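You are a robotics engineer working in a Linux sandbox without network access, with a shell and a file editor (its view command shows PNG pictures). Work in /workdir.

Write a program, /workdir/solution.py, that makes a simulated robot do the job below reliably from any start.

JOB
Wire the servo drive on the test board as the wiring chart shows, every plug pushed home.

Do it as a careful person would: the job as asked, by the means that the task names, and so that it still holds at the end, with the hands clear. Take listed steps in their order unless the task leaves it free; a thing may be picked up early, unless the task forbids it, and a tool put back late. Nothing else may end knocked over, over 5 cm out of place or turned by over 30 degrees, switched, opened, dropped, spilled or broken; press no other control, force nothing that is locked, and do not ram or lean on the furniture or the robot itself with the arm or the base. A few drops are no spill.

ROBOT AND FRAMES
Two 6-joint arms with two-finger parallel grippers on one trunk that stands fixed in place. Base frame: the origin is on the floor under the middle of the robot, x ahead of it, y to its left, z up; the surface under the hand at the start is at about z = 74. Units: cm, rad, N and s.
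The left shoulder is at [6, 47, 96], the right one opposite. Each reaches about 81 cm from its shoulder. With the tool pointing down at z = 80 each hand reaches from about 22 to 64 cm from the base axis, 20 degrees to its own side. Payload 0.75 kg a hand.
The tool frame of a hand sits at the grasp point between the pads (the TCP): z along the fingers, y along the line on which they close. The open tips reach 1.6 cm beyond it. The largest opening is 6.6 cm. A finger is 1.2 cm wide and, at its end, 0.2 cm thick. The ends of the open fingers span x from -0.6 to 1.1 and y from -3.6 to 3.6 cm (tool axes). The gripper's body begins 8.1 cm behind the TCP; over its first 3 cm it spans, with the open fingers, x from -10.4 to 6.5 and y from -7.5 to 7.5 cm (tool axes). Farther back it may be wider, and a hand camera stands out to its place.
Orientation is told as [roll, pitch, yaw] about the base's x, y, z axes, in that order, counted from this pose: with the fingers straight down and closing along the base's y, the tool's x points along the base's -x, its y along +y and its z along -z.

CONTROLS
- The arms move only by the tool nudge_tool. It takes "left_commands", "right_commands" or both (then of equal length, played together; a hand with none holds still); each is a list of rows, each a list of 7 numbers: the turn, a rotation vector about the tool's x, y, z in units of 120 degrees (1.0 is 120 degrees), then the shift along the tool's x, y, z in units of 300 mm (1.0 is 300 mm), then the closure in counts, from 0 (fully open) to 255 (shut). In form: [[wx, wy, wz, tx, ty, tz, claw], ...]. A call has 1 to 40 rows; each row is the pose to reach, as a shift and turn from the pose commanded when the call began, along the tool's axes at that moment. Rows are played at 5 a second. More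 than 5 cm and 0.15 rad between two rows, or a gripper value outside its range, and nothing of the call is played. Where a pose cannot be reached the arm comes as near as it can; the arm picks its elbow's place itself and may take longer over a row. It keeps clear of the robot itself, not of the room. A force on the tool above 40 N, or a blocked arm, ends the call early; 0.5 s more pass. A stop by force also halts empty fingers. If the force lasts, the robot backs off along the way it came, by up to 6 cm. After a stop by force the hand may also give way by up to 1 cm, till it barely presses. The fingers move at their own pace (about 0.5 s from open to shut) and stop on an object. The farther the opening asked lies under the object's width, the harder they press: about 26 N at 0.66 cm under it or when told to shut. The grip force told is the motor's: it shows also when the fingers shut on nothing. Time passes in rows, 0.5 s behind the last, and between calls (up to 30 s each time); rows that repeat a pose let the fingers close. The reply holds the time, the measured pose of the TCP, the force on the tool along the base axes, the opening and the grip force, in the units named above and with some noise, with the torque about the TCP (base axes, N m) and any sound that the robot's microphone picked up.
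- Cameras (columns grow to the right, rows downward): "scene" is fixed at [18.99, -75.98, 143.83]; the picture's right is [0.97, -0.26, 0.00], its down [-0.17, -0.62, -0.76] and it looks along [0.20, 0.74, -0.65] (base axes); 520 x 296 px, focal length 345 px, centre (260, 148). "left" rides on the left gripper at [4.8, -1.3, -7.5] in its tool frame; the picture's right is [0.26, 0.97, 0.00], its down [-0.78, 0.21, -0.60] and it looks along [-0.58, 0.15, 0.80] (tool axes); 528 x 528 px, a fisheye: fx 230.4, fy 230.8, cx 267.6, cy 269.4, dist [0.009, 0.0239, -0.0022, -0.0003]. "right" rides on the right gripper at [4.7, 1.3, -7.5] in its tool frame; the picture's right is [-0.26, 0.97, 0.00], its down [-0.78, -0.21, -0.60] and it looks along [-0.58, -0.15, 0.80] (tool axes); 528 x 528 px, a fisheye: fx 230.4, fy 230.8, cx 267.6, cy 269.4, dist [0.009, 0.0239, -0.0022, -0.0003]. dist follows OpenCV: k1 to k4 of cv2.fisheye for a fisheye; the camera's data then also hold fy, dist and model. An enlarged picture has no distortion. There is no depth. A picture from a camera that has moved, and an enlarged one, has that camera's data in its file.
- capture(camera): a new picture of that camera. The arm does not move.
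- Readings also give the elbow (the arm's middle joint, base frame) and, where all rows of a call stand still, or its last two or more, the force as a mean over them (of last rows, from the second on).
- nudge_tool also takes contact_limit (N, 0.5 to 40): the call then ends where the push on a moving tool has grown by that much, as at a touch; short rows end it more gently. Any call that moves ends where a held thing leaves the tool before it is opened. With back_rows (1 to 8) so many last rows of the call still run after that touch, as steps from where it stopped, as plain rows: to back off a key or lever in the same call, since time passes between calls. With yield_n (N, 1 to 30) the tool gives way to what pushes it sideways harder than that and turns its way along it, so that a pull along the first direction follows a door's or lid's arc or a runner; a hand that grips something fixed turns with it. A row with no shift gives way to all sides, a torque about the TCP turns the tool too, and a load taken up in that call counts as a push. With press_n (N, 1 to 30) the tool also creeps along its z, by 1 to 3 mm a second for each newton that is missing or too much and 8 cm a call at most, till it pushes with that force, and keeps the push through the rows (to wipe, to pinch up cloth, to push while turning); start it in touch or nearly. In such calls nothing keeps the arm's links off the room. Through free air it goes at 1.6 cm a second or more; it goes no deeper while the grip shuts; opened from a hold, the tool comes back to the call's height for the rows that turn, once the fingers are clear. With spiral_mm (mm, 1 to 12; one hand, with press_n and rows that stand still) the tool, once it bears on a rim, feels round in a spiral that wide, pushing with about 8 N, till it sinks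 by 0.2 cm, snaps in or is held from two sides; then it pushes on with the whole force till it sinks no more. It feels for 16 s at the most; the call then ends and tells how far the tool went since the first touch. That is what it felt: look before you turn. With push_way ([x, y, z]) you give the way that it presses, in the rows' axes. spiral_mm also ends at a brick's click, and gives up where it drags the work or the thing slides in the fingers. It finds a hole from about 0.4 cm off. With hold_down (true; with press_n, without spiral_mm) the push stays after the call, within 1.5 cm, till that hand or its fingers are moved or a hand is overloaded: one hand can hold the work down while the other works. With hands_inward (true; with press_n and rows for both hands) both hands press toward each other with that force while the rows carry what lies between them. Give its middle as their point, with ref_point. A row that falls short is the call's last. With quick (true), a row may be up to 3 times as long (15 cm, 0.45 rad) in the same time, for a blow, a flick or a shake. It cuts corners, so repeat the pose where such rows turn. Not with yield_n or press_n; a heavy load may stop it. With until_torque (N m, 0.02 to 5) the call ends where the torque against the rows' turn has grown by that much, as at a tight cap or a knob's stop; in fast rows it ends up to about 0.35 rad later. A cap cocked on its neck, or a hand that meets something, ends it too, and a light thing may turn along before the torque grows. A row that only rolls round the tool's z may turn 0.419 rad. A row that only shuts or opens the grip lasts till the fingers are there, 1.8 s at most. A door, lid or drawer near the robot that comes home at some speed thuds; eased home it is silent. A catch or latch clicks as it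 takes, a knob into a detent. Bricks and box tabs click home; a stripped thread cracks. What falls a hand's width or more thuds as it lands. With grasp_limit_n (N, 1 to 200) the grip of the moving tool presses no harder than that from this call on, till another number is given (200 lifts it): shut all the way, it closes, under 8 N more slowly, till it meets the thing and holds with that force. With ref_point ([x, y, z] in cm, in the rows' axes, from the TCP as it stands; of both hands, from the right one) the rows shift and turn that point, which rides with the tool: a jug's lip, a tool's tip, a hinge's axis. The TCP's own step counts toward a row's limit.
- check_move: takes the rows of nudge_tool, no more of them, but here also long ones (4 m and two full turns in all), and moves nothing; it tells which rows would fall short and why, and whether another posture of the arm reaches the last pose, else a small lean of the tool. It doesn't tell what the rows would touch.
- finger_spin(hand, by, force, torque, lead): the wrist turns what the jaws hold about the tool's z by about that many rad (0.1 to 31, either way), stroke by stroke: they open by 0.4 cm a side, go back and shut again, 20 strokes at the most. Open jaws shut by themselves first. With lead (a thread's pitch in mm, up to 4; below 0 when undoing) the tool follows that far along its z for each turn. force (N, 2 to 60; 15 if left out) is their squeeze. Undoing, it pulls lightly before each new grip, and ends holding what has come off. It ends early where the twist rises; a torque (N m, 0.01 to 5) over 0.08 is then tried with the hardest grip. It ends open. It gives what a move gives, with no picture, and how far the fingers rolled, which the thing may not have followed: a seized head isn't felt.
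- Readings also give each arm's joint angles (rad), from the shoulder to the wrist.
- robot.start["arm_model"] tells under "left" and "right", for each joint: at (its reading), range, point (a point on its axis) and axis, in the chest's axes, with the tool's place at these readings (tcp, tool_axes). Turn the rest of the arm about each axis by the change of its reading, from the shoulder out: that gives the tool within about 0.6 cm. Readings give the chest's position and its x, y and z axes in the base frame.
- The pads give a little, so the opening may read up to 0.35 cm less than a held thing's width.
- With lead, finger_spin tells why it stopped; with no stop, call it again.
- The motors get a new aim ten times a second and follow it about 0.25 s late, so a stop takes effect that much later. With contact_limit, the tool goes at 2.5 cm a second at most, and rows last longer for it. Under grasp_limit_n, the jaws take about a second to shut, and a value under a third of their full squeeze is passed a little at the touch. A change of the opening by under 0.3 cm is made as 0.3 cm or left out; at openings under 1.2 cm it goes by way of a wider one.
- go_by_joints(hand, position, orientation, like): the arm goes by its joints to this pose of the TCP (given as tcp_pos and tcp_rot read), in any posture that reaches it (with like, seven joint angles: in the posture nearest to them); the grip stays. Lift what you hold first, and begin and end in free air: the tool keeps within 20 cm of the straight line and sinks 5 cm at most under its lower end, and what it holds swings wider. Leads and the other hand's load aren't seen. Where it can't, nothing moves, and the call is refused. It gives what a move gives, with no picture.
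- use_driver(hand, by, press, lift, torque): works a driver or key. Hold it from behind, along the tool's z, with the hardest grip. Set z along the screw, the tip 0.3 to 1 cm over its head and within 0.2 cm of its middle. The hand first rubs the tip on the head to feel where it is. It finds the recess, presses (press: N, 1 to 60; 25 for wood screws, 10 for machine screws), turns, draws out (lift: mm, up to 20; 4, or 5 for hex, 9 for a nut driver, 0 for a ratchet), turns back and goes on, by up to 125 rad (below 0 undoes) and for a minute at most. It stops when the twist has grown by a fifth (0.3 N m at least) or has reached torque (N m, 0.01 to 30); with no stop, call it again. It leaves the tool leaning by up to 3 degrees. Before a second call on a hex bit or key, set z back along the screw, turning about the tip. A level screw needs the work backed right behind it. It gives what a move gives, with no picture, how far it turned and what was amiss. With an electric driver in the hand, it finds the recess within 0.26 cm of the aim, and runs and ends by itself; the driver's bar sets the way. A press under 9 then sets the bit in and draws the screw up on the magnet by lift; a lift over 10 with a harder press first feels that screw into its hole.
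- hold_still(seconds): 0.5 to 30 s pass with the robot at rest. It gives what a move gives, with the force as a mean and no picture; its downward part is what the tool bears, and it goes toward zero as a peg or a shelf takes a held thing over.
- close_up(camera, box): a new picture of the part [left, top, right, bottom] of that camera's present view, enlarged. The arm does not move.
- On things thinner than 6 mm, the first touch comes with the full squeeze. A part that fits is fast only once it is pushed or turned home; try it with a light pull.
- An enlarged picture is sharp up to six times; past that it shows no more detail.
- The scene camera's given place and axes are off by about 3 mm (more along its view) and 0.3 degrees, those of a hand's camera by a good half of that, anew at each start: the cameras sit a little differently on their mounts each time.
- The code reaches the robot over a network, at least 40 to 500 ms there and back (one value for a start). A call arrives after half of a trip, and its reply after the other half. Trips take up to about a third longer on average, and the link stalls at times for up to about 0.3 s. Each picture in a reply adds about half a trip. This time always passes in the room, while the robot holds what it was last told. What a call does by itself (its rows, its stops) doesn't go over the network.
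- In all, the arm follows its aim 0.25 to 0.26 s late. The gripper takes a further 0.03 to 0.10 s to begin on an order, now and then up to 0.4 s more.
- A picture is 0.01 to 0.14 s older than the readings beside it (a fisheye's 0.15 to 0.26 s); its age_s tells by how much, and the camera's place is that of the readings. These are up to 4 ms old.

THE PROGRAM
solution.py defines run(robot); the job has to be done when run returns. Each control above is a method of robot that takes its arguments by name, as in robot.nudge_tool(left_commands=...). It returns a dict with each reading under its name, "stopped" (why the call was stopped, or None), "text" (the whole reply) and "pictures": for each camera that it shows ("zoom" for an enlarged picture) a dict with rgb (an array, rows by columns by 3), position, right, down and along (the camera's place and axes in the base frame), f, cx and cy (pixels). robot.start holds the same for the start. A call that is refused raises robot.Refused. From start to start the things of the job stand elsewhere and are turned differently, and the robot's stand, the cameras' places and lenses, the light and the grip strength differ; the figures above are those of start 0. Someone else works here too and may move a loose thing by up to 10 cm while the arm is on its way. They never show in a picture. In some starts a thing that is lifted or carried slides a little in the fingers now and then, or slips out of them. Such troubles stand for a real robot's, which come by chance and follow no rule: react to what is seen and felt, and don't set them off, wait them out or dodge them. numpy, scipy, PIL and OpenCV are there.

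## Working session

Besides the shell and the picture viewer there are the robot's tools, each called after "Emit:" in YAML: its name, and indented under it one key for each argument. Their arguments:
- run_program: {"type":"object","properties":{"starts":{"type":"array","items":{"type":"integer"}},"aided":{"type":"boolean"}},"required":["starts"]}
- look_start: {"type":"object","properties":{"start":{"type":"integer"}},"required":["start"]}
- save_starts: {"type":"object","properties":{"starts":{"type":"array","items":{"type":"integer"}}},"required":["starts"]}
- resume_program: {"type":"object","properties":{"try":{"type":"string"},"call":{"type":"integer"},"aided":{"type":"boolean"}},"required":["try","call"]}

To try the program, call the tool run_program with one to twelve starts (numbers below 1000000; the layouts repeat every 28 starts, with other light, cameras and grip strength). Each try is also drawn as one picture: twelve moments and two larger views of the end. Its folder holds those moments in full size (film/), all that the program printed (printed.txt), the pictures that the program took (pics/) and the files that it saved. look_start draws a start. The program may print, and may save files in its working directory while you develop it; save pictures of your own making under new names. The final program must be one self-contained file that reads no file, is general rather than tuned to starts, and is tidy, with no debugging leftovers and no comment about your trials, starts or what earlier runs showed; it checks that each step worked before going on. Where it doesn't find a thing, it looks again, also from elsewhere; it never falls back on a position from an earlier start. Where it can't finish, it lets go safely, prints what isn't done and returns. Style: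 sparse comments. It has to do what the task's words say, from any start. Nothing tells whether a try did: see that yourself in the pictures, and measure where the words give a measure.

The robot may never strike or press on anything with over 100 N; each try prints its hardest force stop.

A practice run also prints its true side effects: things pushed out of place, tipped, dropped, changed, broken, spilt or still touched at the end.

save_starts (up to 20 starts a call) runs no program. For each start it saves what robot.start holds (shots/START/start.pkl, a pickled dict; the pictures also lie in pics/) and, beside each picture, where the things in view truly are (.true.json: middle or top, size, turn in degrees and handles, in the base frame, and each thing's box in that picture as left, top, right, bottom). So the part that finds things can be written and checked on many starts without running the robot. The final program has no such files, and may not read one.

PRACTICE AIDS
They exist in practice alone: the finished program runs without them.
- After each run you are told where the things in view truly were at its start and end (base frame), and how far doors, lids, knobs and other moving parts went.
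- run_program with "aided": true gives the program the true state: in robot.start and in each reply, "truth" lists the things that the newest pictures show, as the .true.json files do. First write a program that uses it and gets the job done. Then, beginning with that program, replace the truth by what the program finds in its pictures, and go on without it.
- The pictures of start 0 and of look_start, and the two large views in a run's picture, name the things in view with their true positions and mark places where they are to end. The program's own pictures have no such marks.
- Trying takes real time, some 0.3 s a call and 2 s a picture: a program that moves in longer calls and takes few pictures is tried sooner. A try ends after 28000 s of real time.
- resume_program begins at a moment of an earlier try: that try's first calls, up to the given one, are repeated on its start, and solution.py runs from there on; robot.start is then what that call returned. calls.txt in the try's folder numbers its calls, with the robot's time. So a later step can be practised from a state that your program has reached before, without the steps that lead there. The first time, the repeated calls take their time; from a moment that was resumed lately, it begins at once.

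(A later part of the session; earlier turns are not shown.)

```bash
cd /workdir && cat src/g_job.py; cat exp.py; cat devlog.py; cat build.py; cat mkstate.py
```

```text
# ---------------------------------------------------------------- the job

# Sideways and upward offsets (cm) with which a socket is tried, one after the other.
FEELERS = [(0, 0), (0, 0), (0, 0.18), (0, -0.18), (0.18, 0), (-0.18, 0)]


class Job:
    def __init__(self, robot):
        self.robot, self.cal = robot, Calibration()
        self.arms = [Arm(robot, hand, self.cal) for hand in SIDE]
        self.arms[0].partner, self.arms[1].partner = self.arms[::-1]
        self.planner = Planner(self.cal)
        self.leads = self.planner.leads
        self.setbacks = {}
        self.carried = None

    def view_from(self, arm, x, base_y, z, yaw=0.0, lean=0.0):
        T = tool_pose(self.planner.spot(x, base_y * arm.side, z), yaw * arm.side, lean)
        arm.travel(T, HIGH, settle=2)
        view = arm.look()
        self.cal.observe(view)
        return view

    def park(self, arm):
        return self.view_from(arm, -8, 35, 20)

    def prepare(self):
        """Calibrates both arms on the socket labels and reads the chart."""
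        for arm in self.arms:
            start = self.robot.start
            shift = seat_shift(View(start["pictures"][arm.hand], arm.hand, None), read_pose(start, arm.hand))
            say('seat', shift)  #DEV
            if shift is not None:
                self.cal.set_seat(arm.hand, shift)
            arm.jump(inverse(self.cal.board()) @ tool_pose([30, 35 * arm.side, 98], 0, 0.3))
        colours = None
        for arm in self.arms:
            for place in ([31, 8, 94], [28, 14, 96], [33, 2, 92], [30, 20, 94]):
                arm.move(inverse(self.cal.board()) @ tool_pose(np.multiply(place, [1, arm.side, 1]), 0, 0.9), settle=2)
                if self.cal.acquire(arm.look()):
                    break
            else:
                raise Trouble("the board was not found")
            views = [arm.last] + [self.view_from(arm, *pose) for pose in (
                (-14, 5, 10, 0, 0.8), (-12, 10, 7, 0, 0.45), (-15, 18, 9, 0.8, 0.45), (-13, 18, 9, -0.9, 0.45))]
            for view in views:
                colours = colours or read_chart(view)
            for base_y in (14, 22, 8, 28, 2) * 2:
                colours = colours or read_chart(self.view_from(arm, -14, base_y, 14, 0, 1.0))
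            self.park(arm)
        if not colours:
            raise Trouble("the chart could not be read")
        say(self.cal.x[:4], '\n', self.cal.x[4:16], '\n', self.cal.x[16:])  #DEV
        self.leads += [Lead(word, colour) for word, colour in colours.items()]

    def survey(self):
        views = []
        for arm in self.arms:
            views += [self.view_from(arm, -8, 12, 20), self.park(arm)]
        return Survey(views, self.leads)

    def choose(self, survey):
        """The plug to handle next: lead, its pose, its socket, arm, grip and, for a relay, where to lay it."""
        options = []
        loose = [(lead, P) for lead, found in survey.plugs.items() for _, P in found]
        for lead, found in survey.plugs.items():
            for score, P in found:
                others = [Q for _, Q in found if Q is not P]
                leftmost = P[1, 3] > others[0][1, 3] if others else P[1, 0] > 0
                y = lead.free()[0 if leftmost else -1]
                places = [Q[:2, 3] for other, Q in loose if other is not lead]
                blocked = sum(qx > -10 and abs(qy - y) < 6 for qx, qy in places)
                covered = sum(qx > -19 and lead.sockets[1] - 3 < qy < lead.sockets[0] + 3 for qx, qy in places)
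                cost = (3 * blocked + 0.4 * covered + 10 * survey.clutter(lead, P) - 0.1 * P[0, 3] - 1.5 * len(lead.home)
                        + 8 * max(0.6 - score, 0) + 2.5 * self.setbacks.get(y, 0) - 3 * (self.carried == y))
                options.append((cost, lead, P, y))
                say(f'  {lead.colour} {score:.2f}', P[:2, 3], round(bearing(P), 2), y, f'cost {cost:.1f} clutter {survey.clutter(lead, P):.2f}')  #DEV
        plans = []
        for cost, lead, P, y in sorted(options, key=lambda option: option[0]):
            if plans and cost > min(plan[0] for plan in plans):
                break
            grips = [(arm, self.planner.direct(arm, lead, P, y)) for arm in self.arms]
            grips = [(arm, grip) for arm, grip in grips if grip]
            if grips:
                plans.append((cost, lead, P, y, *min(grips, key=lambda choice: choice[1].cost()), None))
            elif relay := self.planner.relay(self.arms, lead, P, y, survey.room):
                plans.append((cost + 2, lead, P, y, *relay))
        return min(plans, key=lambda plan: plan[0])[1:] if plans else None

    def best_grip(self, arm, view, lead, P, grip, y):
        """Shifts the grip along the plug to where no other lead lies under the fingers."""
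        others = np.max([view.maps[colour] for colour in COLOURS if colour != lead.colour], axis=0)
        beside = lead.width / 2 + np.array([0.25, 0.5, 0.75])
        choices = []
        for along in (-0.55, -0.1, -1.0, 0.35):
            choice = grip.changed(along=along)
            if self.planner.can_take(arm, lead, P, choice) and (y is None or self.planner.can_plug(arm, lead, y, choice)):
                xs = along + np.linspace(-0.7, 0.7, 8)
                points = np.r_[patch(xs, np.r_[beside, -beside]) - 0.3 * EZ, patch(xs, [-0.3, 0, 0.3]) + 0.8 * EZ]
                seen, _ = view.sample(apply(P, points)[None], others)
                choices.append((ramp(seen, 0.35, 0.7).mean() + 0.03 * abs(along + 0.5), choice))
        say('along', [(c.along, round(float(s), 2)) for s, c in choices])  #DEV
        if not choices:
            raise Trouble("the plug is out of reach")
        return min(choices, key=lambda choice: choice[0])[1]

    def pick(self, arm, lead, P, grip, y):
        """Takes the plug that lies near P and lifts it; returns its frame on the tool."""
        arm.claw = claw_for(lead.width + grip.play)
        for _ in range(3):
            arm.travel(shifted(grip.on(lead, P), 5 * EZ), HIGH, settle=2)
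            view = arm.look()
            self.cal.observe(view)
            Q, agreement = fit_plug(view, lead, P, [0.5, 0.5, 0.1, 0, 0.03, 0.2], 0.7)
            score = plug_scores(view, lead, Q[None])[0]
            moved = step_between(P, Q)
            say('close', moved, round(agreement, 2), round(score, 2))  #DEV
            note(word=lead.word, P=inverse(view.T) @ Q, txt=f'{agreement:.2f} {score:.2f}')  #DEV
            if score + 0.5 * agreement < 0.55:
                raise Trouble("the plug is not where it was seen")
            P = lead.lying(Q[0, 3], Q[1, 3], bearing(Q))
            if np.abs(moved[:2]).max() < 0.8 and abs(moved[5]) < 0.2:
                break
        grip = self.best_grip(arm, view, lead, P, grip, y)
        T = grip.on(lead, P)
        arm.move(shifted(T, 2.5 * EZ), T, shift=1.5)
        say('down', step_between(T, arm.pose()), 'dz', round(arm.pose()[2, 3] - T[2, 3], 2), arm.force(), arm.reply['stopped'])  #DEV
        if arm.reply["stopped"] or arm.pose()[2, 3] - T[2, 3] > 0.9:
            raise Trouble("the fingers came down on something")
        arm.grip(0)
        say('grip', arm.width(), arm.reply['stopped'])  #DEV
        if abs(arm.width() - (lead.width - 0.12)) > 0.22:
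            raise Trouble("the fingers did not close on the plug alone")
        held = inverse(grip.offset(lead))
        held[[0, 2], 3] = apply(inverse(arm.pose()), Q[:3, 3])[[0, 2]]
        back = shifted(T, 1.5 * EZ - 2.5 * P[:3, 0])
        if not self.planner.fits(arm, back, lead.width):
            back = shifted(T, 1.5 * EZ)
        arm.move(shifted(T, 0.7 * EZ), back, shifted(back, 5 * EZ), settle=0)
        self.check_hold(arm, lead)
        return held

    def check_hold(self, arm, lead):
        if arm.reply["stopped"] or arm.width() < lead.width - 0.45:
            raise Trouble("the plug has slipped out")

    def in_hand(self, arm, lead, held):
        """Measures where the plug sits in the fingers, against the labels where they show."""
        wide = arm.look()
        marks = self.cal.observe(wide)
        tool = arm.pose()
        view = arm.look(wide.project(apply(tool @ held, 0.3 * EX)), 68)
        view.T = wide.T @ inverse(wide.read) @ view.read
        P, agreement = fit_plug(view, lead, tool @ held, [0.4, 0.06, 0.3, 0.03 * lead.flat, 0.1, 0.03], 0.5, lead.flat)
        say('in hand', step_between(tool @ held, P), round(agreement, 2), len(marks), arm.width())  #DEV
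        note(word=lead.word, P=inverse(view.T) @ P, txt=f'{agreement:.2f}', board=P)  #DEV
        return inverse(tool) @ P

    def lay_down(self, arm, lead, held, Q):
        T = shifted(Q @ inverse(held), 0.15 * EZ)
        arm.travel(shifted(T, 3 * EZ), HIGH - 2, settle=0)
        self.check_hold(arm, lead)
        arm.move(T, shift=1.5)
        arm.grip(lead.width + 1.3)
        arm.move(shifted(T, 6 * EZ), settle=0)

    def plug_in(self, arm, lead, held, y):
        arm.travel(plugged(y, -2.5, 3.0) @ inverse(held), HIGH - 1, settle=0)
        for number, (dy, dz) in enumerate(FEELERS):
            arm.move(plugged(y + dy, -2.5, dz) @ inverse(held), settle=2)
            self.check_hold(arm, lead)
            if number < 2:
                held = self.in_hand(arm, lead, held)
            if self.push(arm, held, y + dy, dz):
                break
            arm.move(plugged(y + dy, -1.0, dz) @ inverse(held), shift=0.6, settle=0)
        else:
            raise Trouble("the plug does not go in")
        lead.home.append(y)
        here = arm.pose()
        arm.grip(lead.width + 0.8)
        arm.move(shifted(here, 2 * EZ - 0.3 * EX), shifted(here, HIGH * EZ - 2 * EX), settle=0)

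    def push(self, arm, held, y, z):
        """Runs the tip up to the hole and pushes straight in, ever harder; tells whether it snapped home."""
        hole, off = np.array([0, y, z]), np.zeros(3)

        def tool(depth):
            return shifted(plugged(y, depth, z) @ inverse(held), off)

        def tip():
            return apply(arm.pose() @ held, NOSE * EX) - hole

        for _ in range(4):
            arm.move(tool(-2.0), settle=0)
            arm.move(tool(-0.4), shift=0.6)
            miss = tip() * [0, 1, 1]
            say('run', tip())  #DEV
            if np.abs(miss).max() < 0.09:
                break
            off -= 0.6 * miss
        arm.move(tool(0.2), shift=0.3)
        home, log = False, [f'in{tip()}']  #DEV
        home = False
        for force in range(3, 34, 2):
            stopped = arm.bear(tool(max(0.3, tip()[0])), hole, force * EX)
            home = "snap" in arm.reply["text"]
            log.append(f'{force}:{tip()}{arm.force()[0]:.0f}/{np.linalg.norm(arm.force()):.0f}{extra(arm) or ""}')  #DEV
            if home or stopped or (force >= 9 and tip()[0] < 0.2):
                break
            off[2] -= 0.7 * tip()[2]
        say('push', *log[:2], '..', *log[2:][-3:])  #DEV
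        off[:] = 0
        arm.bear(tool(tip()[0]), hole, 0 * EX)
        return home

    def let_go(self, arm, lead):
        """Lays down whatever the hand holds and lifts it clear."""
        here = arm.pose()
        if arm.claw == 255 and arm.width() > 0.2 and here[2, 3] > TABLE + 3:
            T = frame(here[:3, :3], [min(here[0, 3], -11.0), here[1, 3], TABLE + 2.6])
            arm.move(shifted(here, (T[0, 3] - here[0, 3]) * EX), T)
        arm.grip(max(lead.width, arm.width()) + 1.0)
        here = arm.pose()
        arm.move(shifted(here, EZ * max(HIGH - here[2, 3], 2)), settle=0)

    def work(self):
        idle = 0
        for _ in range(45):
            if not any(lead.free() for lead in self.leads) or idle > 2:
                return
            checkpoint(self)  #DEV
            plan = self.choose(self.survey())
            idle = 0 if plan else idle + 1
            if not plan:
                continue
            lead, P, y, arm, grip, Q = plan
            say('PLAN', lead.colour, y, arm.hand, [round(v, 2) for v in vars(grip).values()], 'direct' if Q is None else (Q[:2, 3], round(bearing(Q), 2)))  #DEV
            self.carried = None
            try:
                held = self.pick(arm, lead, P, grip, y if Q is None else None)
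                if Q is None:
                    self.plug_in(arm, lead, held, y)
                else:
                    self.lay_down(arm, lead, held, Q)
                    self.carried = y
                    self.setbacks[y] = self.setbacks.get(y, 0) + 0.4
            except (Trouble, self.robot.Refused) as trouble:
                say('TROUBLE', trouble)  #DEV
                self.setbacks[y] = self.setbacks.get(y, 0) + 1
                self.let_go(arm, lead)
            arm.claw = claw_for(3.0)
            if arm is self.arms[1]:
                self.park(arm)


def run(robot):
    job = Job(robot)
    try:
        job.prepare()
        job.work()
        for arm in job.arms:
            job.park(arm)
    except (Trouble, robot.Refused) as trouble:
        print("Stopped:", trouble)
    for lead in job.leads:
        for y in lead.free():
            print(f"Not done: the {lead.colour} lead is not home in a {lead.word} socket.")
def plug_in(self,arm,lead,held,y):
    arm.travel(plugged(y,-2.5,3.0)@inverse(held),HIGH-1,settle=0)
    off=np.zeros(3)
    tool=lambda d,dy=0,dz=0:shifted(plugged(y+dy,d,dz)@inverse(held),off)
    tip=lambda:apply(arm.pose()@held,NOSE*EX)-[0,y,0]
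    def land(dy,dz):
        arm.regain_aim()
        for k in range(3):
            arm.move(tool(-2.5,dy,dz+1),tool(-1.5,dy,dz),tool(-0.45,dy,dz),shift=0.7);m=(tip()-[0,dy,dz])*[0,1,1];off[:]-=m*(1 if np.abs(m).max()>0.15 else 0.5)
            if np.abs(m).max()<0.08: break
        return k
    def measure():
        nonlocal held
        arm.move(tool(-2.5,0,1));arm.regain_aim();arm.move(tool(-2.0),settle=2);held=self.in_hand(arm,lead,held)
    measure()
    for dy,dz in ((0,0),(0.12,0),(-0.12,0),(0,0.12),(0,-0.12),(0.24,0),(-0.24,0),(0,0.24),(0,-0.24),(0,0.4),(0,-0.4)):
        k=land(dy,dz);o=[tip()];arm.move(tool(0.2,dy,dz),shift=0.3);o.append(tip())
        for F in (3,6,9):
            arm.bear(tool(max(0.3,tip()[0]),dy,dz),np.array([0,y,0]),F*EX);o.append(tip())
        say((dy,dz),k,*o,extra(arm));arm.move(tool(-1.5,dy,dz),shift=0.6)
    measure()
    for dy,dz in ((0.3,0),(0,0.35),(0,-0.3),(-0.25,0.25)):
        land(dy,dz);arm.move(tool(0,dy,dz),shift=0.3);t=tip();t0=arm.reply['t']
        way=arm.aim[:3,:3].T@self.cal.board()[:3,0]
        arm.play([arm.aim]*2,press_n=9,spiral_mm=5,push_way=way.tolist());say('SPIRAL',t,tip(),round(arm.reply['t']-t0,1),arm.force(),extra(arm))
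        arm.lose_aim(arm.reply);arm.move(tool(-2,0,0),shift=0.6);measure()
    raise SystemExit
Job.plug_in=plug_in
_choose=Job.choose
def choose(self,survey):
    t=self.robot.start['left_tcp_pos'][0];want=PICK[round(t,0)] if round(t,0) in PICK else 'yellow'
    survey.plugs={l:f for l,f in survey.plugs.items() if l.colour==want};return _choose(self,survey)
Job.choose=choose
_main=main
def main(robot):
    try: _main(robot)
    except SystemExit: pass
PICK={34: 'yellow', 33: 'black', 30: 'red', 32: 'blue', 28: 'green', 31: 'black', 35: 'blue'}
import pickle,traceback,time
class Logged:
    def __init__(s,robot):
        s.r=robot;s.Refused=robot.Refused;s.start=robot.start;s.log=[];s.n=0;s.t=0;s.add('start',{},robot.start)
    def add(s,name,kw,r):
        e={k:v for k,v in r.items() if k not in('pictures','arm_model')}
        e['pictures']={c:{k:v for k,v in p.items() if k!='rgb'} for c,p in r.get('pictures',{}).items()}
        s.log.append((name,kw,e));s.t=r.get('t',s.t)
    def __getattr__(s,name):
        def f(**kw):
            r=getattr(s.r,name)(**kw);s.n+=1;s.add(name,kw,r);return r
        return f
    def save(s): pickle.dump(s.log,open('log.pkl','wb'))
OUT=open('o.txt','w');LOG=None;POINTS={}
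def say(*a): print(*a,file=OUT,flush=True)
def note(**kw): LOG.log.append(('note',kw,{}))
def extra(a): return [l for l in a.reply['text'].split('\n') if not l.startswith(('left','right','chest','t:','truth','stops so far'))]
def checkpoint(job):
    a=job.arms[0];a.play([a.aim])
    POINTS[LOG.n]=dict(x=job.cal.x.copy(),P=job.cal.P.copy(),arms=[{k:v for k,v in vars(a).items() if k in('aim','aim_known','goal','farthest','claw','way','gains')} for a in job.arms],
        leads=[(l.word,l.colour,list(l.home)) for l in job.leads],job={k:pickle.loads(pickle.dumps(v)) for k,v in vars(job).items() if k in('setbacks','carried')})
    pickle.dump(POINTS,open('points.pkl','wb'));say(f'== call {LOG.n} t={LOG.t:.0f} cpu={time.process_time():.0f} home {sum(len(l.home) for l in job.leads)}');note(point=POINTS[LOG.n])
def resume(job):
    st=pickle.loads(base64.b64decode(STATE));job.cal.x,job.cal.P=st['x'],st['P'];vars(job).update(st['job'])
    for a,s in zip(job.arms,st['arms']): vars(a).update(s)
    for w,c,h in st['leads']: job.leads.append(Lead(w,c));job.leads[-1].home=h
np.set_printoptions(precision=2,suppress=True,linewidth=200)
main=run
def run(robot):
    global LOG
    LOG=Logged(robot)
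    if 'STATE' in globals(): Job.prepare=resume
    try: main(LOG)
    except Exception: say(traceback.format_exc());raise
    finally: say(f'END t={LOG.t:.0f} calls {LOG.n}');LOG.save()
import sys,glob,re
def core(dev):
    s='\n\n'.join(open(f).read() for f in sorted(glob.glob('src/*.py')))
    s=s.replace('@WORDS@',open('words.txt').read())
    return s if dev else ''.join(l for l in s.splitlines(True) if '#DEV' not in l)
if __name__=='__main__':
    open('S.py','w').write(core(True)+'\ndef say(*a): VERBOSE and print(*a)\ndef note(**k): pass\nVERBOSE=True\n')
    s=core(len(sys.argv)>1)
    for f in sys.argv[1:]: s+='\n\n'+open(f).read()
    open('solution.py','w').write(s)
import sys,base64,pickle
P=pickle.load(open(f'runs/{sys.argv[1]}/points.pkl','rb'))
open('state.py','w').write('STATE=%r\n'%base64.b64encode(pickle.dumps(P[int(sys.argv[2])])))
```

```bash
cd /workdir && cat src/c_outline.py src/e_chart.py dev.py att.py ih.py mont.py; ls runs | tail -30; ls runs/015_start3; ls v | head -80
```

```text
# ---------------------------------------------------------------- outlines

def hull_points(view, T, corners, count):
    """Points spread along the outline of a convex solid at T (camera frame), and their outward normals in pixels."""
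    uv = view.pixels(apply(T, corners))
    ring = cv2.convexHull(uv.astype(np.float32), returnPoints=False)[:, 0]
    return edge_points(view, T, corners[np.r_[ring, ring[0]]], count)


def edge_points(view, T, chain, count):
    uv = view.pixels(apply(T, chain))
    run = np.r_[0, np.cumsum(np.linalg.norm(np.diff(uv, axis=0), axis=1))]
    at = (np.arange(count) + 0.5) / count * run[-1]
    points = np.stack([np.interp(at, run, column) for column in chain.T], -1)
    normals = unit(np.diff(uv, axis=0))[np.searchsorted(run, at) - 1] @ [[0, -1], [1, 0]]
    return points, normals * np.sign(((view.pixels(apply(T, points)) - uv.mean(0)) * normals).sum())


def find_edges(image, uv, normals, reach, blur):
    """Along each normal: how far out the image falls most steeply, and by how much."""
    step = max(0.5, blur / 2)
    n, pad = int(reach / step) + 1, 6
    t = np.arange(-n - pad, n + pad + 1) * step
    profile = cv2.remap(image, (uv[:, None] + t[:, None] * normals[:, None]).astype(np.float32), None,
                        cv2.INTER_LINEAR, borderMode=cv2.BORDER_REPLICATE)
    s = np.arange(-pad, pad + 1) * step / blur
    kernel = -s * np.exp(-0.5 * s * s)
    fall = cv2.filter2D(profile, -1, (2 * kernel / np.abs(kernel).sum())[None])[:, pad - 1:1 - pad]
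    k = 1 + np.argmax(fall[:, 1:-1] * np.exp(-0.4 * (t[pad:-pad] / reach) ** 2), axis=1)
    a, b, c = (fall[np.arange(len(k)), k + d] for d in (-1, 0, 1))
    fine = np.clip(0.5 * (a - c) / np.minimum(a - 2 * b + c, -1e-6), -1, 1)
    return t[k + pad - 1] + fine * step, np.where((b >= a) & (b >= c), b, 0)


def fit_outline(edges_of, spread, reaches):
    """Parameters (zero at the outset) that lay a model's edges on those of the pictures, and the share that agree.

    edges_of(x) lists, for each group of edges: view, image, x -> frame in the camera, points, normals.
    """
    x, prior = np.zeros(len(spread)), np.diag(1 / np.square(spread))
    for reach in reaches:
        H, g, agree = prior.copy(), prior @ x, []
        for view, image, place, points, normals in edges_of(x):
            uv, J = slopes(lambda y: view.pixels(apply(place(y), points)), x)
            cm = view.f[0] / np.linalg.norm(apply(place(x), points), axis=1).mean()
            width = max(reach * cm, 1.5)
            off, fall = find_edges(image, uv, normals, width, max(0.9, 0.15 * width))
            J = np.einsum("ni,nik->nk", normals, J)
            w = np.clip((fall - 0.12) / 0.25, 0, 1) * view.shows(uv)
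            agree.append((w * (np.abs(off) < max(0.07 * cm, 0.9)))[view.shows(uv)])
            w = w / (1 + (off / (0.35 * width)) ** 2) ** 2 / (0.35 * width) ** 2
            H, g = H + J.T @ (J * w[:, None]), g - J.T @ (w * off)
        x = x - np.linalg.solve(H, g)
    agree = np.concatenate(agree)
    return x, agree.sum() / max(len(agree), 20)


def seat_shift(view, tool):
    """How far the camera sits from its given place, from the open fingertips in its picture; None if unclear."""
    fingertip = np.array([[1.28, 4.56, -0.3], [0.99, 3.33, 1.6], [0.1, 3.29, 1.6]])
    dark = -np.log(grey_of(view) + 15)

    def place(x):
        return inverse(stepped(view.read, np.r_[x, 0, 0, 0])) @ tool

    def edges_of(x):
        return [(view, dark, place, *edge_points(view, place(x), fingertip * [1, side, 1], 24)) for side in (1, -1)]

    x, agreement = fit_outline(edges_of, [0.5] * 3, np.repeat(np.geomspace(0.8, 0.08, 6), 2))
    return x if agreement > 0.5 else None
# ---------------------------------------------------------------- the chart

INKS = {"black": (0.29, 0.29, 0.3), "yellow": (0.9, 0.76, 0.27), "blue": (0.29, 0.44, 0.76),
        "green": (0.3, 0.62, 0.37), "red": (0.77, 0.26, 0.26)}


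def read_chart(view):
    """The colour of the lead in each socket label's row; None if the picture leaves a doubt."""
    rgb, inside = view.sample(grid((31.0, 42.0, 28.0), -EY, -unit(np.array([0.565, 0, 1])), 700, 340, 0.1))
    grey = cv2.cvtColor(rgb, cv2.COLOR_RGB2GRAY).astype(np.float32) * inside
    grey += np.float32(4) * (np.indices(grey.shape).sum(0) % 2)
    columns = []
    for size in np.geomspace(0.8, 1.4, 13):
        words = [cv2.GaussianBlur(cv2.resize(1 - ink, None, fx=size, fy=size), (0, 0), 1.2) for ink in WORDS.values()]
        scores = np.array([cv2.dilate(match(grey[:, :640], word), np.ones((1, 7))) for word in words])
        u = np.argmax(scores.max(1).min(0))
        columns.append((scores[:, :, u].max(1).min(), size, u, scores[:, :, u].argmax(1) + 14 * size))
    for score, size, u, rows in sorted(columns, key=lambda column: -column[0]):
        if score < 0.55 or np.diff(np.sort(rows)).min() < 24 * size:
            continue
        colours = {}
        for word, v in zip(WORDS, rows):
            paper = np.percentile(cv2.getRectSubPix(rgb, (60, 24), (u + 42 * size, v)).reshape(-1, 3), 85, axis=0)
            ink = cv2.getRectSubPix(rgb, (7, 7), (u + 95 * size, v)).mean((0, 1)) / (paper + 1)
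            off = {colour: np.linalg.norm(ink - shade) for colour, shade in INKS.items()}
            if min(off.values()) < 0.3:
                colours[word] = min(off, key=off.get)
        if len(set(colours.values())) == len(WORDS):
            say('chart', round(score, 2), round(size, 2), colours)  #DEV
            return colours
    return None
import pickle,glob,json,cv2,numpy as np
from kin import *
from mont import mont
np.set_printoptions(precision=3,suppress=True,linewidth=200)
def load(run):
    """log entries with their pictures' files attached"""
    log=pickle.load(open(run+'/log.pkl','rb'))
    files=sorted(glob.glob(run+'/pics/*.png'),key=lambda f:int(f.split('/')[-1].split('_')[0]))
    later=[f for f in files if not f.split('/')[-1].startswith('000_')];k=0
    for name,kw,e in log:
        for c,p in e.get('pictures',{}).items():
            if name=='start': p['file']=f'{run}/pics/000_{c}.png'
            else:
                p['file']=later[k] if k<len(later) else None;k+=1
                assert p['file'] is None or p['file'].endswith(c+'.png'),(p['file'],c)
    return log
def withrgb(p):
    return dict(p,rgb=cv2.imread(p['file'])[:,:,::-1].copy())
class Cam:
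    def __init__(s,p):
        s.p=np.array(p['position'],float);R=np.array([p['right'],p['down'],p['along']],float).T
        u,_,v=np.linalg.svd(R);s.R=u@v
        s.f=np.array([p['f'],p.get('fy',p['f'])]);s.c=np.array([p['cx'],p['cy']])-0.5
        s.k=np.array(p['dist']) if p.get('model')=='fisheye' else None
    def proj(s,P,R=None,p=None):
        X=(np.asarray(P)-(s.p if p is None else p))@(s.R if R is None else R)
        if s.k is None: return X[...,:2]/np.maximum(X[...,2:],1e-6)*s.f+s.c
        r=np.hypot(X[...,0],X[...,1])+1e-12;t=np.arctan2(r,X[...,2]);t2=t*t
        d=t*(1+t2*(s.k[0]+t2*(s.k[1]+t2*(s.k[2]+t2*s.k[3]))))
        return X[...,:2]*(d/r)[...,None]*s.f+s.c
    def ray(s,uv):
        m=(np.asarray(uv,float)-s.c)/s.f
        if s.k is None: X=np.concatenate([m,np.ones(m.shape[:-1]+(1,))],-1)
        else:
            d=np.linalg.norm(m,axis=-1)+1e-12;t=d.copy()
            for _ in range(8):
                t2=t*t;t=d/(1+t2*(s.k[0]+t2*(s.k[1]+t2*(s.k[2]+t2*s.k[3]))))
            X=np.concatenate([m*(np.sin(t)/d)[...,None],np.cos(t)[...,None]],-1)
        return X/np.linalg.norm(X,axis=-1,keepdims=True)@s.R.T
def views(run,cal=None,learn=True):
    """replays the calibration over a log; yields (index, view, entry of last move)"""
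    import S
    log=load(run);cal=cal or S.Calibration();last=None;out=[];got=False
    for i,(n,kw,e) in enumerate(log):
        if 'left_tcp_pos' in e: last=e
        if n in('capture','close_up') and kw['camera']!='scene':
            h=kw['camera'];p=list(e['pictures'].values())[0]
            q=S.joints_for(h,S.read_pose(last,h));v=S.View(withrgb(p),h,q,last[h+'_gripper_width']);v.file=p['file'];v.tool=S.read_pose(last,h);v.truth=e.get('truth');v.last=last
            if n=='capture':
                if not got: got=cal.acquire(v);v.n=99
                else: v.n=len(cal.observe(v,learn))
            else: v.T=out[-1].T if np.allclose(out[-1].read,v.read,atol=0.02) else cal.camera(v);v.n=-1
            out.append(v)
    return cal,out
def chain(run):
    """(hand, commanded q, measured q, wrench, entry) for each move"""
    import S
    from scipy.spatial.transform import Rotation
    log=load(run);aim={h:S.read_pose(log[0][2],h) for h in S.SIDE};out=[]
    for n,kw,e in log:
        if n=='go_by_joints': aim[kw['hand']]=S.frame(Rotation.from_euler('xyz',kw['orientation']).as_matrix()@S.DOWN,kw['position'])
        if n=='nudge_tool':
            for h in S.SIDE:
                if h+'_commands' in kw:
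                    r=np.array(kw[h+'_commands'][-1]);aim[h]=S.stepped(aim[h],np.r_[r[3:6]*30,r[:3]*2*np.pi/3])
                    if e['stopped']: aim[h]=S.read_pose(e,h)
                    out.append((h,S.joints_for(h,aim[h]),S.joints_for(h,S.read_pose(e,h)),np.r_[e[h+'_ft_force'],e[h+'_moment']],e))
    return out
def jac(h,q):
    import S
    T=S.forward(h,q);return np.array([np.r_[(S.forward(h,q+1e-5*d)[:3,3]-T[:3,3])/100,S.turn_of(S.forward(h,q+1e-5*d)[:3,:3]@T[:3,:3].T)]/1e-5 for d in np.eye(6)]).T
def overlays(run,scale=0.6):
    """zooms followed by a note with P (camera frame) and col"""
    import S
    log=load(run);ims=[];p=None
    for n,kw,e in log:
        if n in('close_up','capture'): p=list(e['pictures'].values())[0]
        if n=='note' and 'P' in kw and 'col' in kw and p['file']:
            v=S.View(withrgb(p),'left',None);im=(255*(v.rgb[:,:,::-1]/255.)**0.7).astype(np.uint8).copy()
            for C,c in ((S.BODIES,(255,0,255)),(S.TIPS,(0,0,255))):
                for u in v.pixels(S.apply(kw['P'],S.hull_points(v,kw['P'],C[kw['col']],50)[0])): cv2.circle(im,tuple(int(round(a)) for a in u),1+(n!='capture' and v.k is None),c,-1)
            cv2.putText(im,p['file'].split('/')[-1][:4]+' '+str(kw.get('txt','')),(5,25),0,0.8,(0,255,255),2)
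            ims.append(cv2.resize(im,None,fx=scale,fy=scale,interpolation=cv2.INTER_AREA))
    return ims
def overlays(run,pick=lambda i,kw:True,scale=0.5,crop=True):
    import S
    log=load(run);ims=[];p=None
    for i,(n,kw,e) in enumerate(log):
        if n in('close_up','capture'): p=list(e['pictures'].values())[0]
        if n=='note' and 'P' in kw and p['file'] and pick(i,kw):
            v=S.View(withrgb(p),'left',None);l=S.Lead(kw['word'],'');im=(255*(v.rgb[:,:,::-1]/255.)**0.75).astype(np.uint8).copy();k=1;o=np.zeros(2)
            if v.k is not None:
                c=np.clip(v.pixels(kw['P'][:3,3]),88,440).astype(int);o=c-88;k=3;im=cv2.resize(im[o[1]:o[1]+176,o[0]:o[0]+176],None,fx=3,fy=3,interpolation=cv2.INTER_CUBIC)
            for C,c in ((l.body,(255,0,255)),(l.tip,(0,0,255))):
                for u in v.pixels(S.apply(kw['P'],S.hull_points(v,kw['P'],C,40)[0])): cv2.circle(im,tuple(int(round(a)) for a in (u-o+.5)*k-.5),2,c,-1)
            im=cv2.resize(im,(int(528*scale),)*2,interpolation=cv2.INTER_AREA)
            cv2.putText(im,f"{i} {kw.get('txt','')}",(3,14),0,0.5,(0,255,255),1);ims.append(im)
    return ims
import pickle,numpy as np,S,sys,re
from ih import items
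for run in sys.argv[1:]:
    it=list(items(run));k=0;print(run);o=[];cur=''
    log=pickle.load(open(run+'/log.pkl','rb'));notes=[i for i,(n,kw,e) in enumerate(log) if n=='note' and 'board' in kw];T={i:t for i,kw,P,t,B in it}
    for l in open(run+'/o.txt'):
        if l.startswith('PLAN'): print(cur);cur=' '.join(l.split()[1:4])+(' D' if 'direct' in l else ' R')
        if l.startswith('grip'): cur+=' w'+l.split()[1]
        if l.startswith('in hand'):
            t=T.get(notes[k]);k+=1;cur+=f" [{t['yaw']+90:.0f},{t['tilt']}]" if t else ' [?]'
        if l.startswith('push'):
            m=re.findall(r'(\d+):\[ ?(-?[\d.]+)',l);cur+=f" {m[-1][0]}:{m[-1][1]}"+('SNAP' if 'snap' in l else '')
        if l.startswith('TROUBLE'): cur+=' !'+l[8:36].strip()
    print(cur)
import pickle,numpy as np,S,sys
np.set_printoptions(precision=2,suppress=True,linewidth=220)
COL=dict(POWER='black',SENSOR='yellow',PEDAL='blue',KEYS='green',LAMP='red')
def items(run):
    log=pickle.load(open(run+'/log.pkl','rb'));x=[kw['point']['x'] for n,kw,e in log if n=='note' and 'point' in kw][-1];B=S.frame(S.turn(S.EZ*x[3]),x[:3]);tr=None
    for i,(n,kw,e) in enumerate(log):
        if n=='capture': tr=e.get('truth')
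        if n=='note' and 'board' in kw and tr:
            P=B@kw['board'];c=[t for t in tr if t['name']==COL[kw['word']]+' plug']
            if c: yield i,kw,P,min(c,key=lambda t:np.linalg.norm(t['centre']-P[:3,3])),B
if __name__=='__main__':
  for run in sys.argv[1:]:
    print(run)
    for k,(i,kw,P,t,B) in enumerate(items(run)):
        if k<22: print(i,kw['word'],kw['txt'],'est-true',P[:3,3]-t['centre'],'pitch',round(np.degrees(P[2,0]),1),'yaw',round(np.degrees(S.bearing(P)),1),'true',t['yaw']+90,t['tilt'],t['size'],t['foot_top_z'])
import sys,cv2,numpy as np
def mont(files,cols,out,scale=1):
    ims=[cv2.imread(f) if isinstance(f,str) else f for f in files]
    ims=[cv2.resize(i,None,fx=scale,fy=scale,interpolation=cv2.INTER_CUBIC if scale>1 else cv2.INTER_AREA) for i in ims]
    h=max(i.shape[0] for i in ims);w=max(i.shape[1] for i in ims)
    rows=(len(ims)+cols-1)//cols
    M=np.zeros((rows*h,cols*w,3),np.uint8)
    for k,i in enumerate(ims): M[k//cols*h:k//cols*h+i.shape[0],k%cols*w:k%cols*w+i.shape[1]]=i
    cv2.imwrite(out,M)
if __name__=='__main__':
    mont(sys.argv[4:],int(sys.argv[2]),sys.argv[1],float(sys.argv[3]))
004_start2
004_start3
004_start4
004_start5
004_start6
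004_start7
004_start8
004_start9
005_start0
006_start0
006_start28
007_start0
008_start0
009_start0
010_start0
011_start0
012_start0
013_start0
014_start0
015_start0
015_start16
015_start3
015_start8
016_start16
016_start3
017_start13
017_start16
017_start19
017_start3
017_start8
calls.txt
film
film.png
log.pkl
o.txt
pics
points.pkl
printed.txt
solution.py
a.png
b.png
c.png
```

View /workdir/start0/pics/000_scene.png

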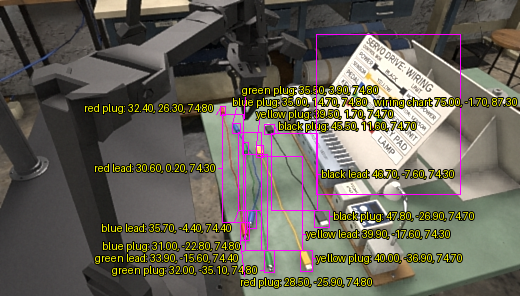

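```bash
cd /workdir && ls runs/015_start3/pics | head -30; python3 att.py runs/015_start0 runs/015_start3 runs/015_start8 runs/015_start16; cat start0/pics/000_scene.true.json 2>/dev/null | head -50; ls start0/pics shots/0 shots/0/pics
```

```text
000_left.json
000_left.png
000_right.json
000_right.png
000_scene.json
000_scene.png
005_left.json
005_left.png
008_left.json
008_left.png
010_left.json
010_left.png
013_left.json
013_left.png
015_left.json
015_left.png
018_left.json
018_left.png
021_right.json
021_right.png
024_right.json
024_right.png
026_right.json
026_right.png
029_right.json
029_right.png
031_right.json
031_right.png
034_right.json
034_right.png
runs/015_start0

black 9.2 right D w2.2 [0,86] 21:0.94 [1,85] 19:0.51 11:0.55 15:0.53 13:0.57 15:0.6 !the plug does not go in
black 25.87 left D w2.09 [181,90] 23:0.48 [179,97] 21:0.88 !the plug has slipped out
yellow 4.6 right D w1.48 [-1,88] 13:0.19 [0,90] 21:0.78 9:0.93 21:0.39 13:0.38 11:0.73 !the plug does not go in
green -27.09 right D w1.48 [0,90] 13:1.15SNAP
green -4.6 right D w1.44 [1,90] 19:1.02SNAP
blue -9.2 right D w1.44 [0,90] 17:1.17SNAP
blue -19.12 right D w1.44 [-2,90] 9:0.02 [-5,87] 9:0.08 29:0.86 13:0.97 23:0.96 17:0.94 !the plug does not go in
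yellow 20.87 left D w1.52 [0,88] 9:0.11 [0,85] 9:0.11 9:0.16 9:0.12 9:0.14 9:0.19 !the plug does not go in
yellow 4.6 left D !the fingers came down on som
red -35.53 right D w1.48 [-2,88] 23:0.94 [-1,81] 11:1.14SNAP
red 0.0 right D w1.48 [2,90] 23:0.25 [-1,88] 19:0.3 9:0.09 15:0.29 9:0.12 15:0.3 !the plug does not go in
red 0.0 right D w1.48 [-1,92] 21:1.09SNAP
blue -19.12 right D w1.48 [-1,90] 17:1.12SNAP
yellow 20.87 left D !the fingers came down on som
yellow 20.87 left D w1.52 [179,89] 27:0.76 !the plug has slipped out
yellow 4.6 left D w1.29 [-82,87] 29:0.61 [-81,79] 17:0.63 27:0.8 27:0.92 27:0.95 29:0.94 !the plug does not go in
black 9.2 left D !the plug is not where it was
yellow 4.6 right D w1.52 [1,87] 9:0.16 [0,92] !a pose is out of reach
black 25.87 left D !the plug is not where it was
yellow 4.6 right D w1.48 [-1,90] 21:0.31 [0,93] 15:0.31 23:1.01 7:0.42 21:0.36 15:0.67 !the plug does not go in
black 25.87 left D !the plug is not where it was
yellow 4.6 right D w1.48 [-1,90] 23:0.84 !the plug has slipped out
yellow 20.87 left D w2.77 !the fingers did not close on
black 25.87 left D !the plug is not where it was
yellow 4.6 right D w1.48 [0,102] !a pose is out of reach
yellow 20.87 left D !the fingers came down on som
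black 9.2 left D !the plug is not where it was
black 25.87 left D !the plug is not where it was
yellow 20.87 left D !the fingers came down on som
black 25.87 left D !the plug is not where it was
black 25.87 left D !the plug is not where it was
black 25.87 left D !the plug is not where it was
yellow 4.6 right D w1.48 [0,89] 23:0.36 [0,102] !a pose is out of reach
yellow 20.87 left D w1.48 [1,89] 9:0.17 [0,89] 21:0.46 27:0.5 19:1.43SNAP
black 9.2 left D !the plug is not where it was
black 9.2 left D !the plug is not where it was
yellow 4.6 right D w1.48 [-1,89] 19:0.3 [0,94] 21:0.69 13:0.7 15:1.11 !a pose is out of reach
yellow 4.6 right D w1.48 [-1,79] 19:0.92 [1,82] 21:1.32SNAP
black 25.87 left D !the plug is not where it was
black 25.87 left D !the plug is not where it was
black 25.87 left D !the plug is not where it was
black 25.87 left D !the plug is not where it was
black 25.87 left D !the plug is not where it was
black 25.87 left D !the plug is not where it was
black 25.87 left D !the plug is not where it was
runs/015_start3

yellow 4.6 right D w1.48 [-1,90] 29:0.3 [1,94] 25:1.3SNAP
black 25.87 left D w2.07 [1,89] 9:0.13 [1,86] 29:1.15 21:2.54 21:2.31 33:2.28 33:2.32 !the plug does not go in
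blue -19.12 right D w1.48 [-1,89] 9:0.07 [-1,86] 9:0.09 9:0.09 15:1.24SNAP
green -27.09 right D w1.48 [-2,89] 9:-0. [-1,89] 9:0.02 9:0.04 9:0.13 21:1.04SNAP
yellow 20.87 left D w1.52 [2,88] 29:0.65 [-1,87] 27:0.99 !the plug has slipped out
yellow 20.87 left D w1.48 [0,90] 29:0.8 [-1,82] 13:1.25SNAP
red 0.0 left D w1.44 [0,90] 23:0.99SNAP
red -35.53 right D !the fingers came down on som
blue -9.2 right D w1.48 [44,172] 29:1.98 [47,178] 21:1.74 11:1.71 13:1.72 11:1.72 13:1.73 !the plug does not go in
black 25.87 left D w2.07 [0,90] 23:1.31SNAP
black 9.2 left D w2.11 [0,88] 29:0.64 [0,81] 23:0.29 29:0.3 25:0.32 29:0.33 29:0.32 !the plug does not go in
green -4.6 right D w1.48 [-2,91] 9:0.09 [2,89] 33:0.86 9:0.12 9:0.11 9:0.1 9:0.11 !the plug does not go in
green -4.6 right D w1.48 [3,89] 9:0.03 [1,89] 9:0.01 9:0.05 9:0.06 9:-0.01 9:0.03 !the plug does not go in
red -35.53 right D w1.48 [1,91] 3:-0.55 [-3,87] 3:-0.22 3:-0.09 3:-0.12 3:-0.09 3:-0.14 !the plug does not go in
blue -9.2 right D !the plug is not where it was
black 9.2 left D w2.11 [1,85] 21:0.4 [-1,92] 25:0.4 29:0.61 29:0.74 31:0.75 31:0.73 !the plug does not go in
green -4.6 right D w1.48 [2,90] 9:0.05 [-9,94] 9:0.02 9:0.03 9:0.06 9:0.04 9:0.07 !the plug does not go in
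red -35.53 right D w1.48 [-9,89] 21:0.4 [-37,86] 9:1.19SNAP
black 9.2 left D w2.33 !the fingers did not close on
blue -9.2 right D !the fingers came down on som
green -4.6 right D w1.44 [5,86] 27:0.98SNAP
blue -9.2 right D w1.44 [-13,73] 29:1.28 !the plug has slipped out
black 9.2 left D w2.11 [-2,88] 27:0.29 [0,93] 9:1.07SNAP
runs/015_start8

black 9.2 left D !the plug is out of reach
yellow 4.6 left D w1.5 [0,91] 13:1.13SNAP
blue -9.2 left D w1.46 [1,90] 13:1.12SNAP
black 25.87 left D w2.11 [0,90] 31:1.47 [-1,79] 23:1.74 11:1.84 7:1.76 21:1.85 23:2.57 !the plug does not go in
blue -19.12 right D w1.46 [-1,89] 9:0.12 [-2,87] 9:0.05 9:0.05 9:0.05 9:0.08 9:0.05 !the plug does not go in
yellow 20.87 left D w1.5 !stopped in row 4 (left hand)
green -27.09 right D w1.46 [180,89] 9:0.13 [184,93] 9:0.08 9:0.07 9:0.12 9:0.13 9:-0.87 !the plug does not go in
blue -19.12 right D w1.46 [-2,89] 9:0.19 [1,91] 9:0.04 9:0.13 9:0.17 9:0.15 31:0.83 !the plug does not go in
yellow 20.87 left D w1.5 [0,86] 27:0.42 [0,91] 29:1.02 13:1.34SNAP
black 25.87 left D w2.07 [0,90] 27:0.97 [-1,77] 21:0.57 23:2.09 9:1.77 13:1.79 17:1.76 !the plug does not go in
green -27.09 right D w1.46 [177,89] 9:0.14 [183,92] 9:0.01 9:0. 9:0.08 9:0.02 9:0.08 !the plug does not go in
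red -35.53 right D w1.46 [-1,88] 9:-0.5 [-2,85] 9:-0.29 9:0.08 9:0.16 9:-0.44 9:0.14 !the plug does not go in
black 9.2 left D w2.07 [0,85] 29:0.33 [-1,89] 23:0.26 23:0.35 11:1.17 27:1.12 21:0.33 !the plug does not go in
green -4.6 right D w2.24 !the fingers did not close on
red 0.0 right D !the plug is out of reach
green -4.6 right D w1.46 [177,94] 27:0.88 !the plug has slipped out
red -35.53 right D w1.43 [0,90] 27:1.1 [-1,81] 23:1.22 !the plug has slipped out
blue -19.12 right D w1.46 [1,90] 9:0.02 [17,94] 21:0.34 19:0.44 9:-0.07 9:-0.04 11:0.48 !the plug does not go in
black 25.87 left D !the fingers came down on som
red 0.0 right D !the plug is out of reach
green -27.09 right D w1.46 [179,89] 9:0.14 [173,86] 9:0.09 9:0.09 9:0.08 9:0.12 9:0.09 !the plug does not go in
blue -19.12 right D w1.46 [-6,89] 9:0.1 [-28,85] 9:0.11 9:0.04 9:0.02 9:0.06 9:0.07 !the plug does not go in
black 25.87 left D w2.07 [0,90] 27:0.4 [0,88] 27:1.05 23:1.19 27:0.96 19:1.28 25:2.47 !the plug does not go in
red 0.0 right D !the plug is out of reach
green -27.09 right D !the fingers came down on som
blue -19.12 right D w1.46 [-1,90] 13:1.15SNAP
black 25.87 left D w2.07 [1,89] 23:0.51 [-1,96] 23:1.03 !the plug has slipped out
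green -27.09 right D w1.43 [180,90] 9:0.11 [175,87] 9:0.06 9:0.16 9:0.09 9:0.1 9:0.1 !the plug does not go in
red 0.0 right D !the plug is out of reach
black 25.87 left D w2.07 [0,88] 29:1.03 [0,79] 29:2.09 31:1.84 17:1.83 25:1.85 19:1.86 !the plug does not go in
green -27.09 right D w1.43 [180,90] 9:0.07 [173,86] 9:0.12 9:0.15 31:2.86 9:2.87 9:2.87 !the plug does not go in
red 0.0 right D !the plug is out of reach
black 25.87 left D w2.07 [0,91] 27:0.5 [0,86] 25:1.1 17:1.07 15:0.69 25:1.45 !the plug has slipped out
red 0.0 right D !the plug is out of reach
green -27.09 right D w1.46 [180,89] 9:0.18 [174,86] 9:0.14 9:0.15 9:0.14 9:0.14 9:0.12 !the plug does not go in
black 25.87 left D w2.11 [-2,88] 25:0.44 [0,90] 25:1.01 21:1.13 27:1.85 27:1.71 17:1.69 !the plug does not go in
green -27.09 right D !the fingers came down on som
red 0.0 right D !the plug is out of reach
green -27.09 right D w1.46 [180,90] 29:2.41 [170,83] 25:2.02 11:1.89 25:1.93 9:1.97 33:2.13 !the plug does not go in
black 25.87 left D !the fingers came down on som
red 0.0 right D w1.43 [1,90] 9:0.06 [0,88] 3:-0.3 9:-0.06 9:0.09 9:-0.05 9:0.17 !the plug does not go in
red 0.0 left D w1.46 [-9,103] 33:0.62 [-8,104] 15:2.35 7:2.48 7:2.44 7:2.46 7:2.44 !the plug does not go in
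red -35.53 right D w1.46 [3,113] 9:-0.06 [5,117] 9:-0.52 3:-0.43 3:-0.56 9:-0.54 5:-0.57 !the plug does not go in
red -35.53 right D w1.43 [1,96] 9:-0.67 [0,82] 9:-0.33 9:1.45 9:-0.3 9:-0.36 9:0.46 !the plug does not go in
red -35.53 right D w1.46 [1,98] 3:-1.5 [1,104] 3:-1.84 3:-2.07 3:-2.34 3:-2.6 3:-2.49 !the plug does not go in
runs/015_start16

yellow 20.87 left D w1.5 [1,90] 31:0.8 [-2,79] 19:0.23 23:0.64 21:1.05 19:2.13 7:2.09 !the plug does not go in
black 9.2 left D w2.1 [0,91] 27:0.38 [0,86] 29:0.32 31:0.33 17:1.35SNAP
black 25.87 left D w2.06 [0,90] 31:0.94 [-1,77] 25:0.4 17:0.53 15:0.44 21:0.67 23:0.63 !the plug does not go in
green -27.09 right D w1.44 [-2,87] 9:-0.07 [-1,87] 9:-0.02 9:-0.01 15:1.SNAP
yellow 4.6 right D w1.47 [0,85] 29:0.3 [0,90] 27:0.74 25:0.71 17:0.35 27:0.36 27:0.49 !the plug does not go in
green -4.6 right D w1.47 [1,91] 9:-0.02 [-3,94] 27:0.88 9:0.04 9:0.03 9:0.01 13:1.08SNAP
black 25.87 left D w2.1 [2,76] 33:0.51 [-2,91] 33:0.37 33:0.45 29:0.49 29:0.63 33:0.72 !the plug does not go in
blue -19.12 right D w1.47 [-2,91] 21:0.8 [3,79] 11:1.25SNAP
blue -9.2 right D w1.44 [1,91] 29:0.79 !the plug has slipped out
red 0.0 left D !the fingers came down on som
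blue -9.2 right D w1.47 [2,89] 9:0.05 [-1,88] 9:0.07 9:0.07 9:0.05 9:0.07 9:0.06 !the plug does not go in
black 25.87 left D w2.06 [1,86] 27:0.99 !the plug has slipped out
red -35.53 right D w1.47 [-1,88] 9:0.06 [-2,87] 31:1.29 29:1.31 5:1.26 7:1.3 5:1.23 !the plug does not go in
yellow 20.87 left D !the fingers came down on som
red -35.53 right D w1.47 [0,90] 21:1.12SNAP
red 0.0 left D w1.47 [1,90] 21:0.73 [8,78] 9:0.08 9:0.09 9:0.07 9:0.1 9:0.09 !the plug does not go in
red 0.0 left D w1.47 [0,90] 9:0.03 [1,89] 9:0. 9:-0.27 23:0.74 9:0.15 9:0.04 !the plug does not go in
blue -9.2 right D w1.4 [1,89] 9:0.19 [-1,89] 9:0.07 9:0.08 9:0.08 9:0.12 9:0.16 !the plug does not go in
yellow 20.87 left D w1.5 [0,90] 31:0.75 !the plug has slipped out
yellow 20.87 left D w1.29 [-79,94] 29:0.34 [-89,97] 27:0.67 25:0.75 27:0.99 31:1.06 29:1.14 !the plug does not go in
red 0.0 left D w1.44 [1,90] 17:1.01SNAP
blue -9.2 right D !the fingers came down on som
yellow 20.87 left D w1.29 [41,90] 21:0.41 [269,100] 25:0.33 25:0.34 23:0.37 33:0.59 33:0.58 !the plug does not go in
blue -9.2 right D w1.47 [0,89] 9:0.06 [-1,87] 9:0.05 9:0.07 19:0.82 9:0.09 15:1.14SNAP
yellow 20.87 left D w1.29 [220,91] 31:0.4 [109,89] 29:0.57 27:1.09 19:0.83 19:0.98 15:1. !the plug does not go in
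yellow 20.87 left D w1.29 [186,90] 29:0.56 [268,91] 27:0.29 25:0.33 25:0.39 25:0.34 23:0.33 !the plug does not go in
yellow 20.87 left D w1.29 [-44,90] 29:0.29 [102,89] 29:0.46 23:0.33 19:0.42 19:0.45 21:0.45 !the plug does not go in
yellow 20.87 left D w1.29 [-24,91] 25:0.46 [242,92] 31:0.35 27:0.49 27:0.41 21:0.45 21:0.41 !the plug does not go in
yellow 20.87 left D w1.29 [163,90] 27:0.42 [160,90] 21:0.4 27:0.38 27:0.46 25:0.42 21:0.47 !the plug does not go in
yellow 20.87 left D w1.29 [115,90] 27:0.35 [219,90] 25:0.38 21:0.39 25:0.49 23:0.48 27:0.47 !the plug does not go in
yellow 20.87 left D w1.29 [117,90] 27:0.25 [208,90] 25:0.33 25:0.31 25:0.46 29:0.46 29:0.47 !the plug does not go in
yellow 20.87 left D w1.29 [38,90] 25:0.4 [256,92] 23:0.35 25:0.35 23:0.38 27:0.39 31:0.4 !the plug does not go in
yellow 20.87 left D w1.29 [45,90] 27:0.54 [227,91] 23:0.45 25:0.43 27:0.49 29:0.48 27:0.5 !the plug does not go in
yellow 20.87 left D w1.29 [132,90] 29:0.37 [149,90] 25:0.29 27:0.3 21:0.35 27:0.34 23:0.36 !the plug does not go in
yellow 20.87 left D w1.29 [1,90] 29:0.38 [242,90] 29:0.28 29:0.29 15:0.32 23:0.32 21:0.35 !the plug does not go in
yellow 20.87 left D w1.29 [176,90] 27:0.47 [114,89] 25:0.37 23:0.39 29:0.5 27:0.41 25:0.48 !the plug does not go in
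yellow 20.87 left D w1.29 [165,90] 25:0.35 [266,92] 25:0.26 23:0.28 21:0.38 27:0.35 29:0.37 !the plug does not go in
yellow 20.87 left D w1.29 [35,90] 31:0.41 [114,89] 25:0.35 25:0.36 23:0.48 31:1.9 25:1.71 !the plug does not go in
yellow 20.87 left D w1.29 [183,90] 25:0.41 [-79,90] 25:0.44 27:0.43 29:0.56 27:0.47 29:0.66 !the plug does not go in
shots/0:
pics
start.pkl

shots/0/pics:
000_left.json
000_left.png
000_left.true.json
000_right.json
000_right.png
000_right.true.json
000_scene.json
000_scene.png
000_scene.true.json

start0/pics:
000_left.json
000_left.png
000_right.json
000_right.png
000_scene.json
000_scene.png
```

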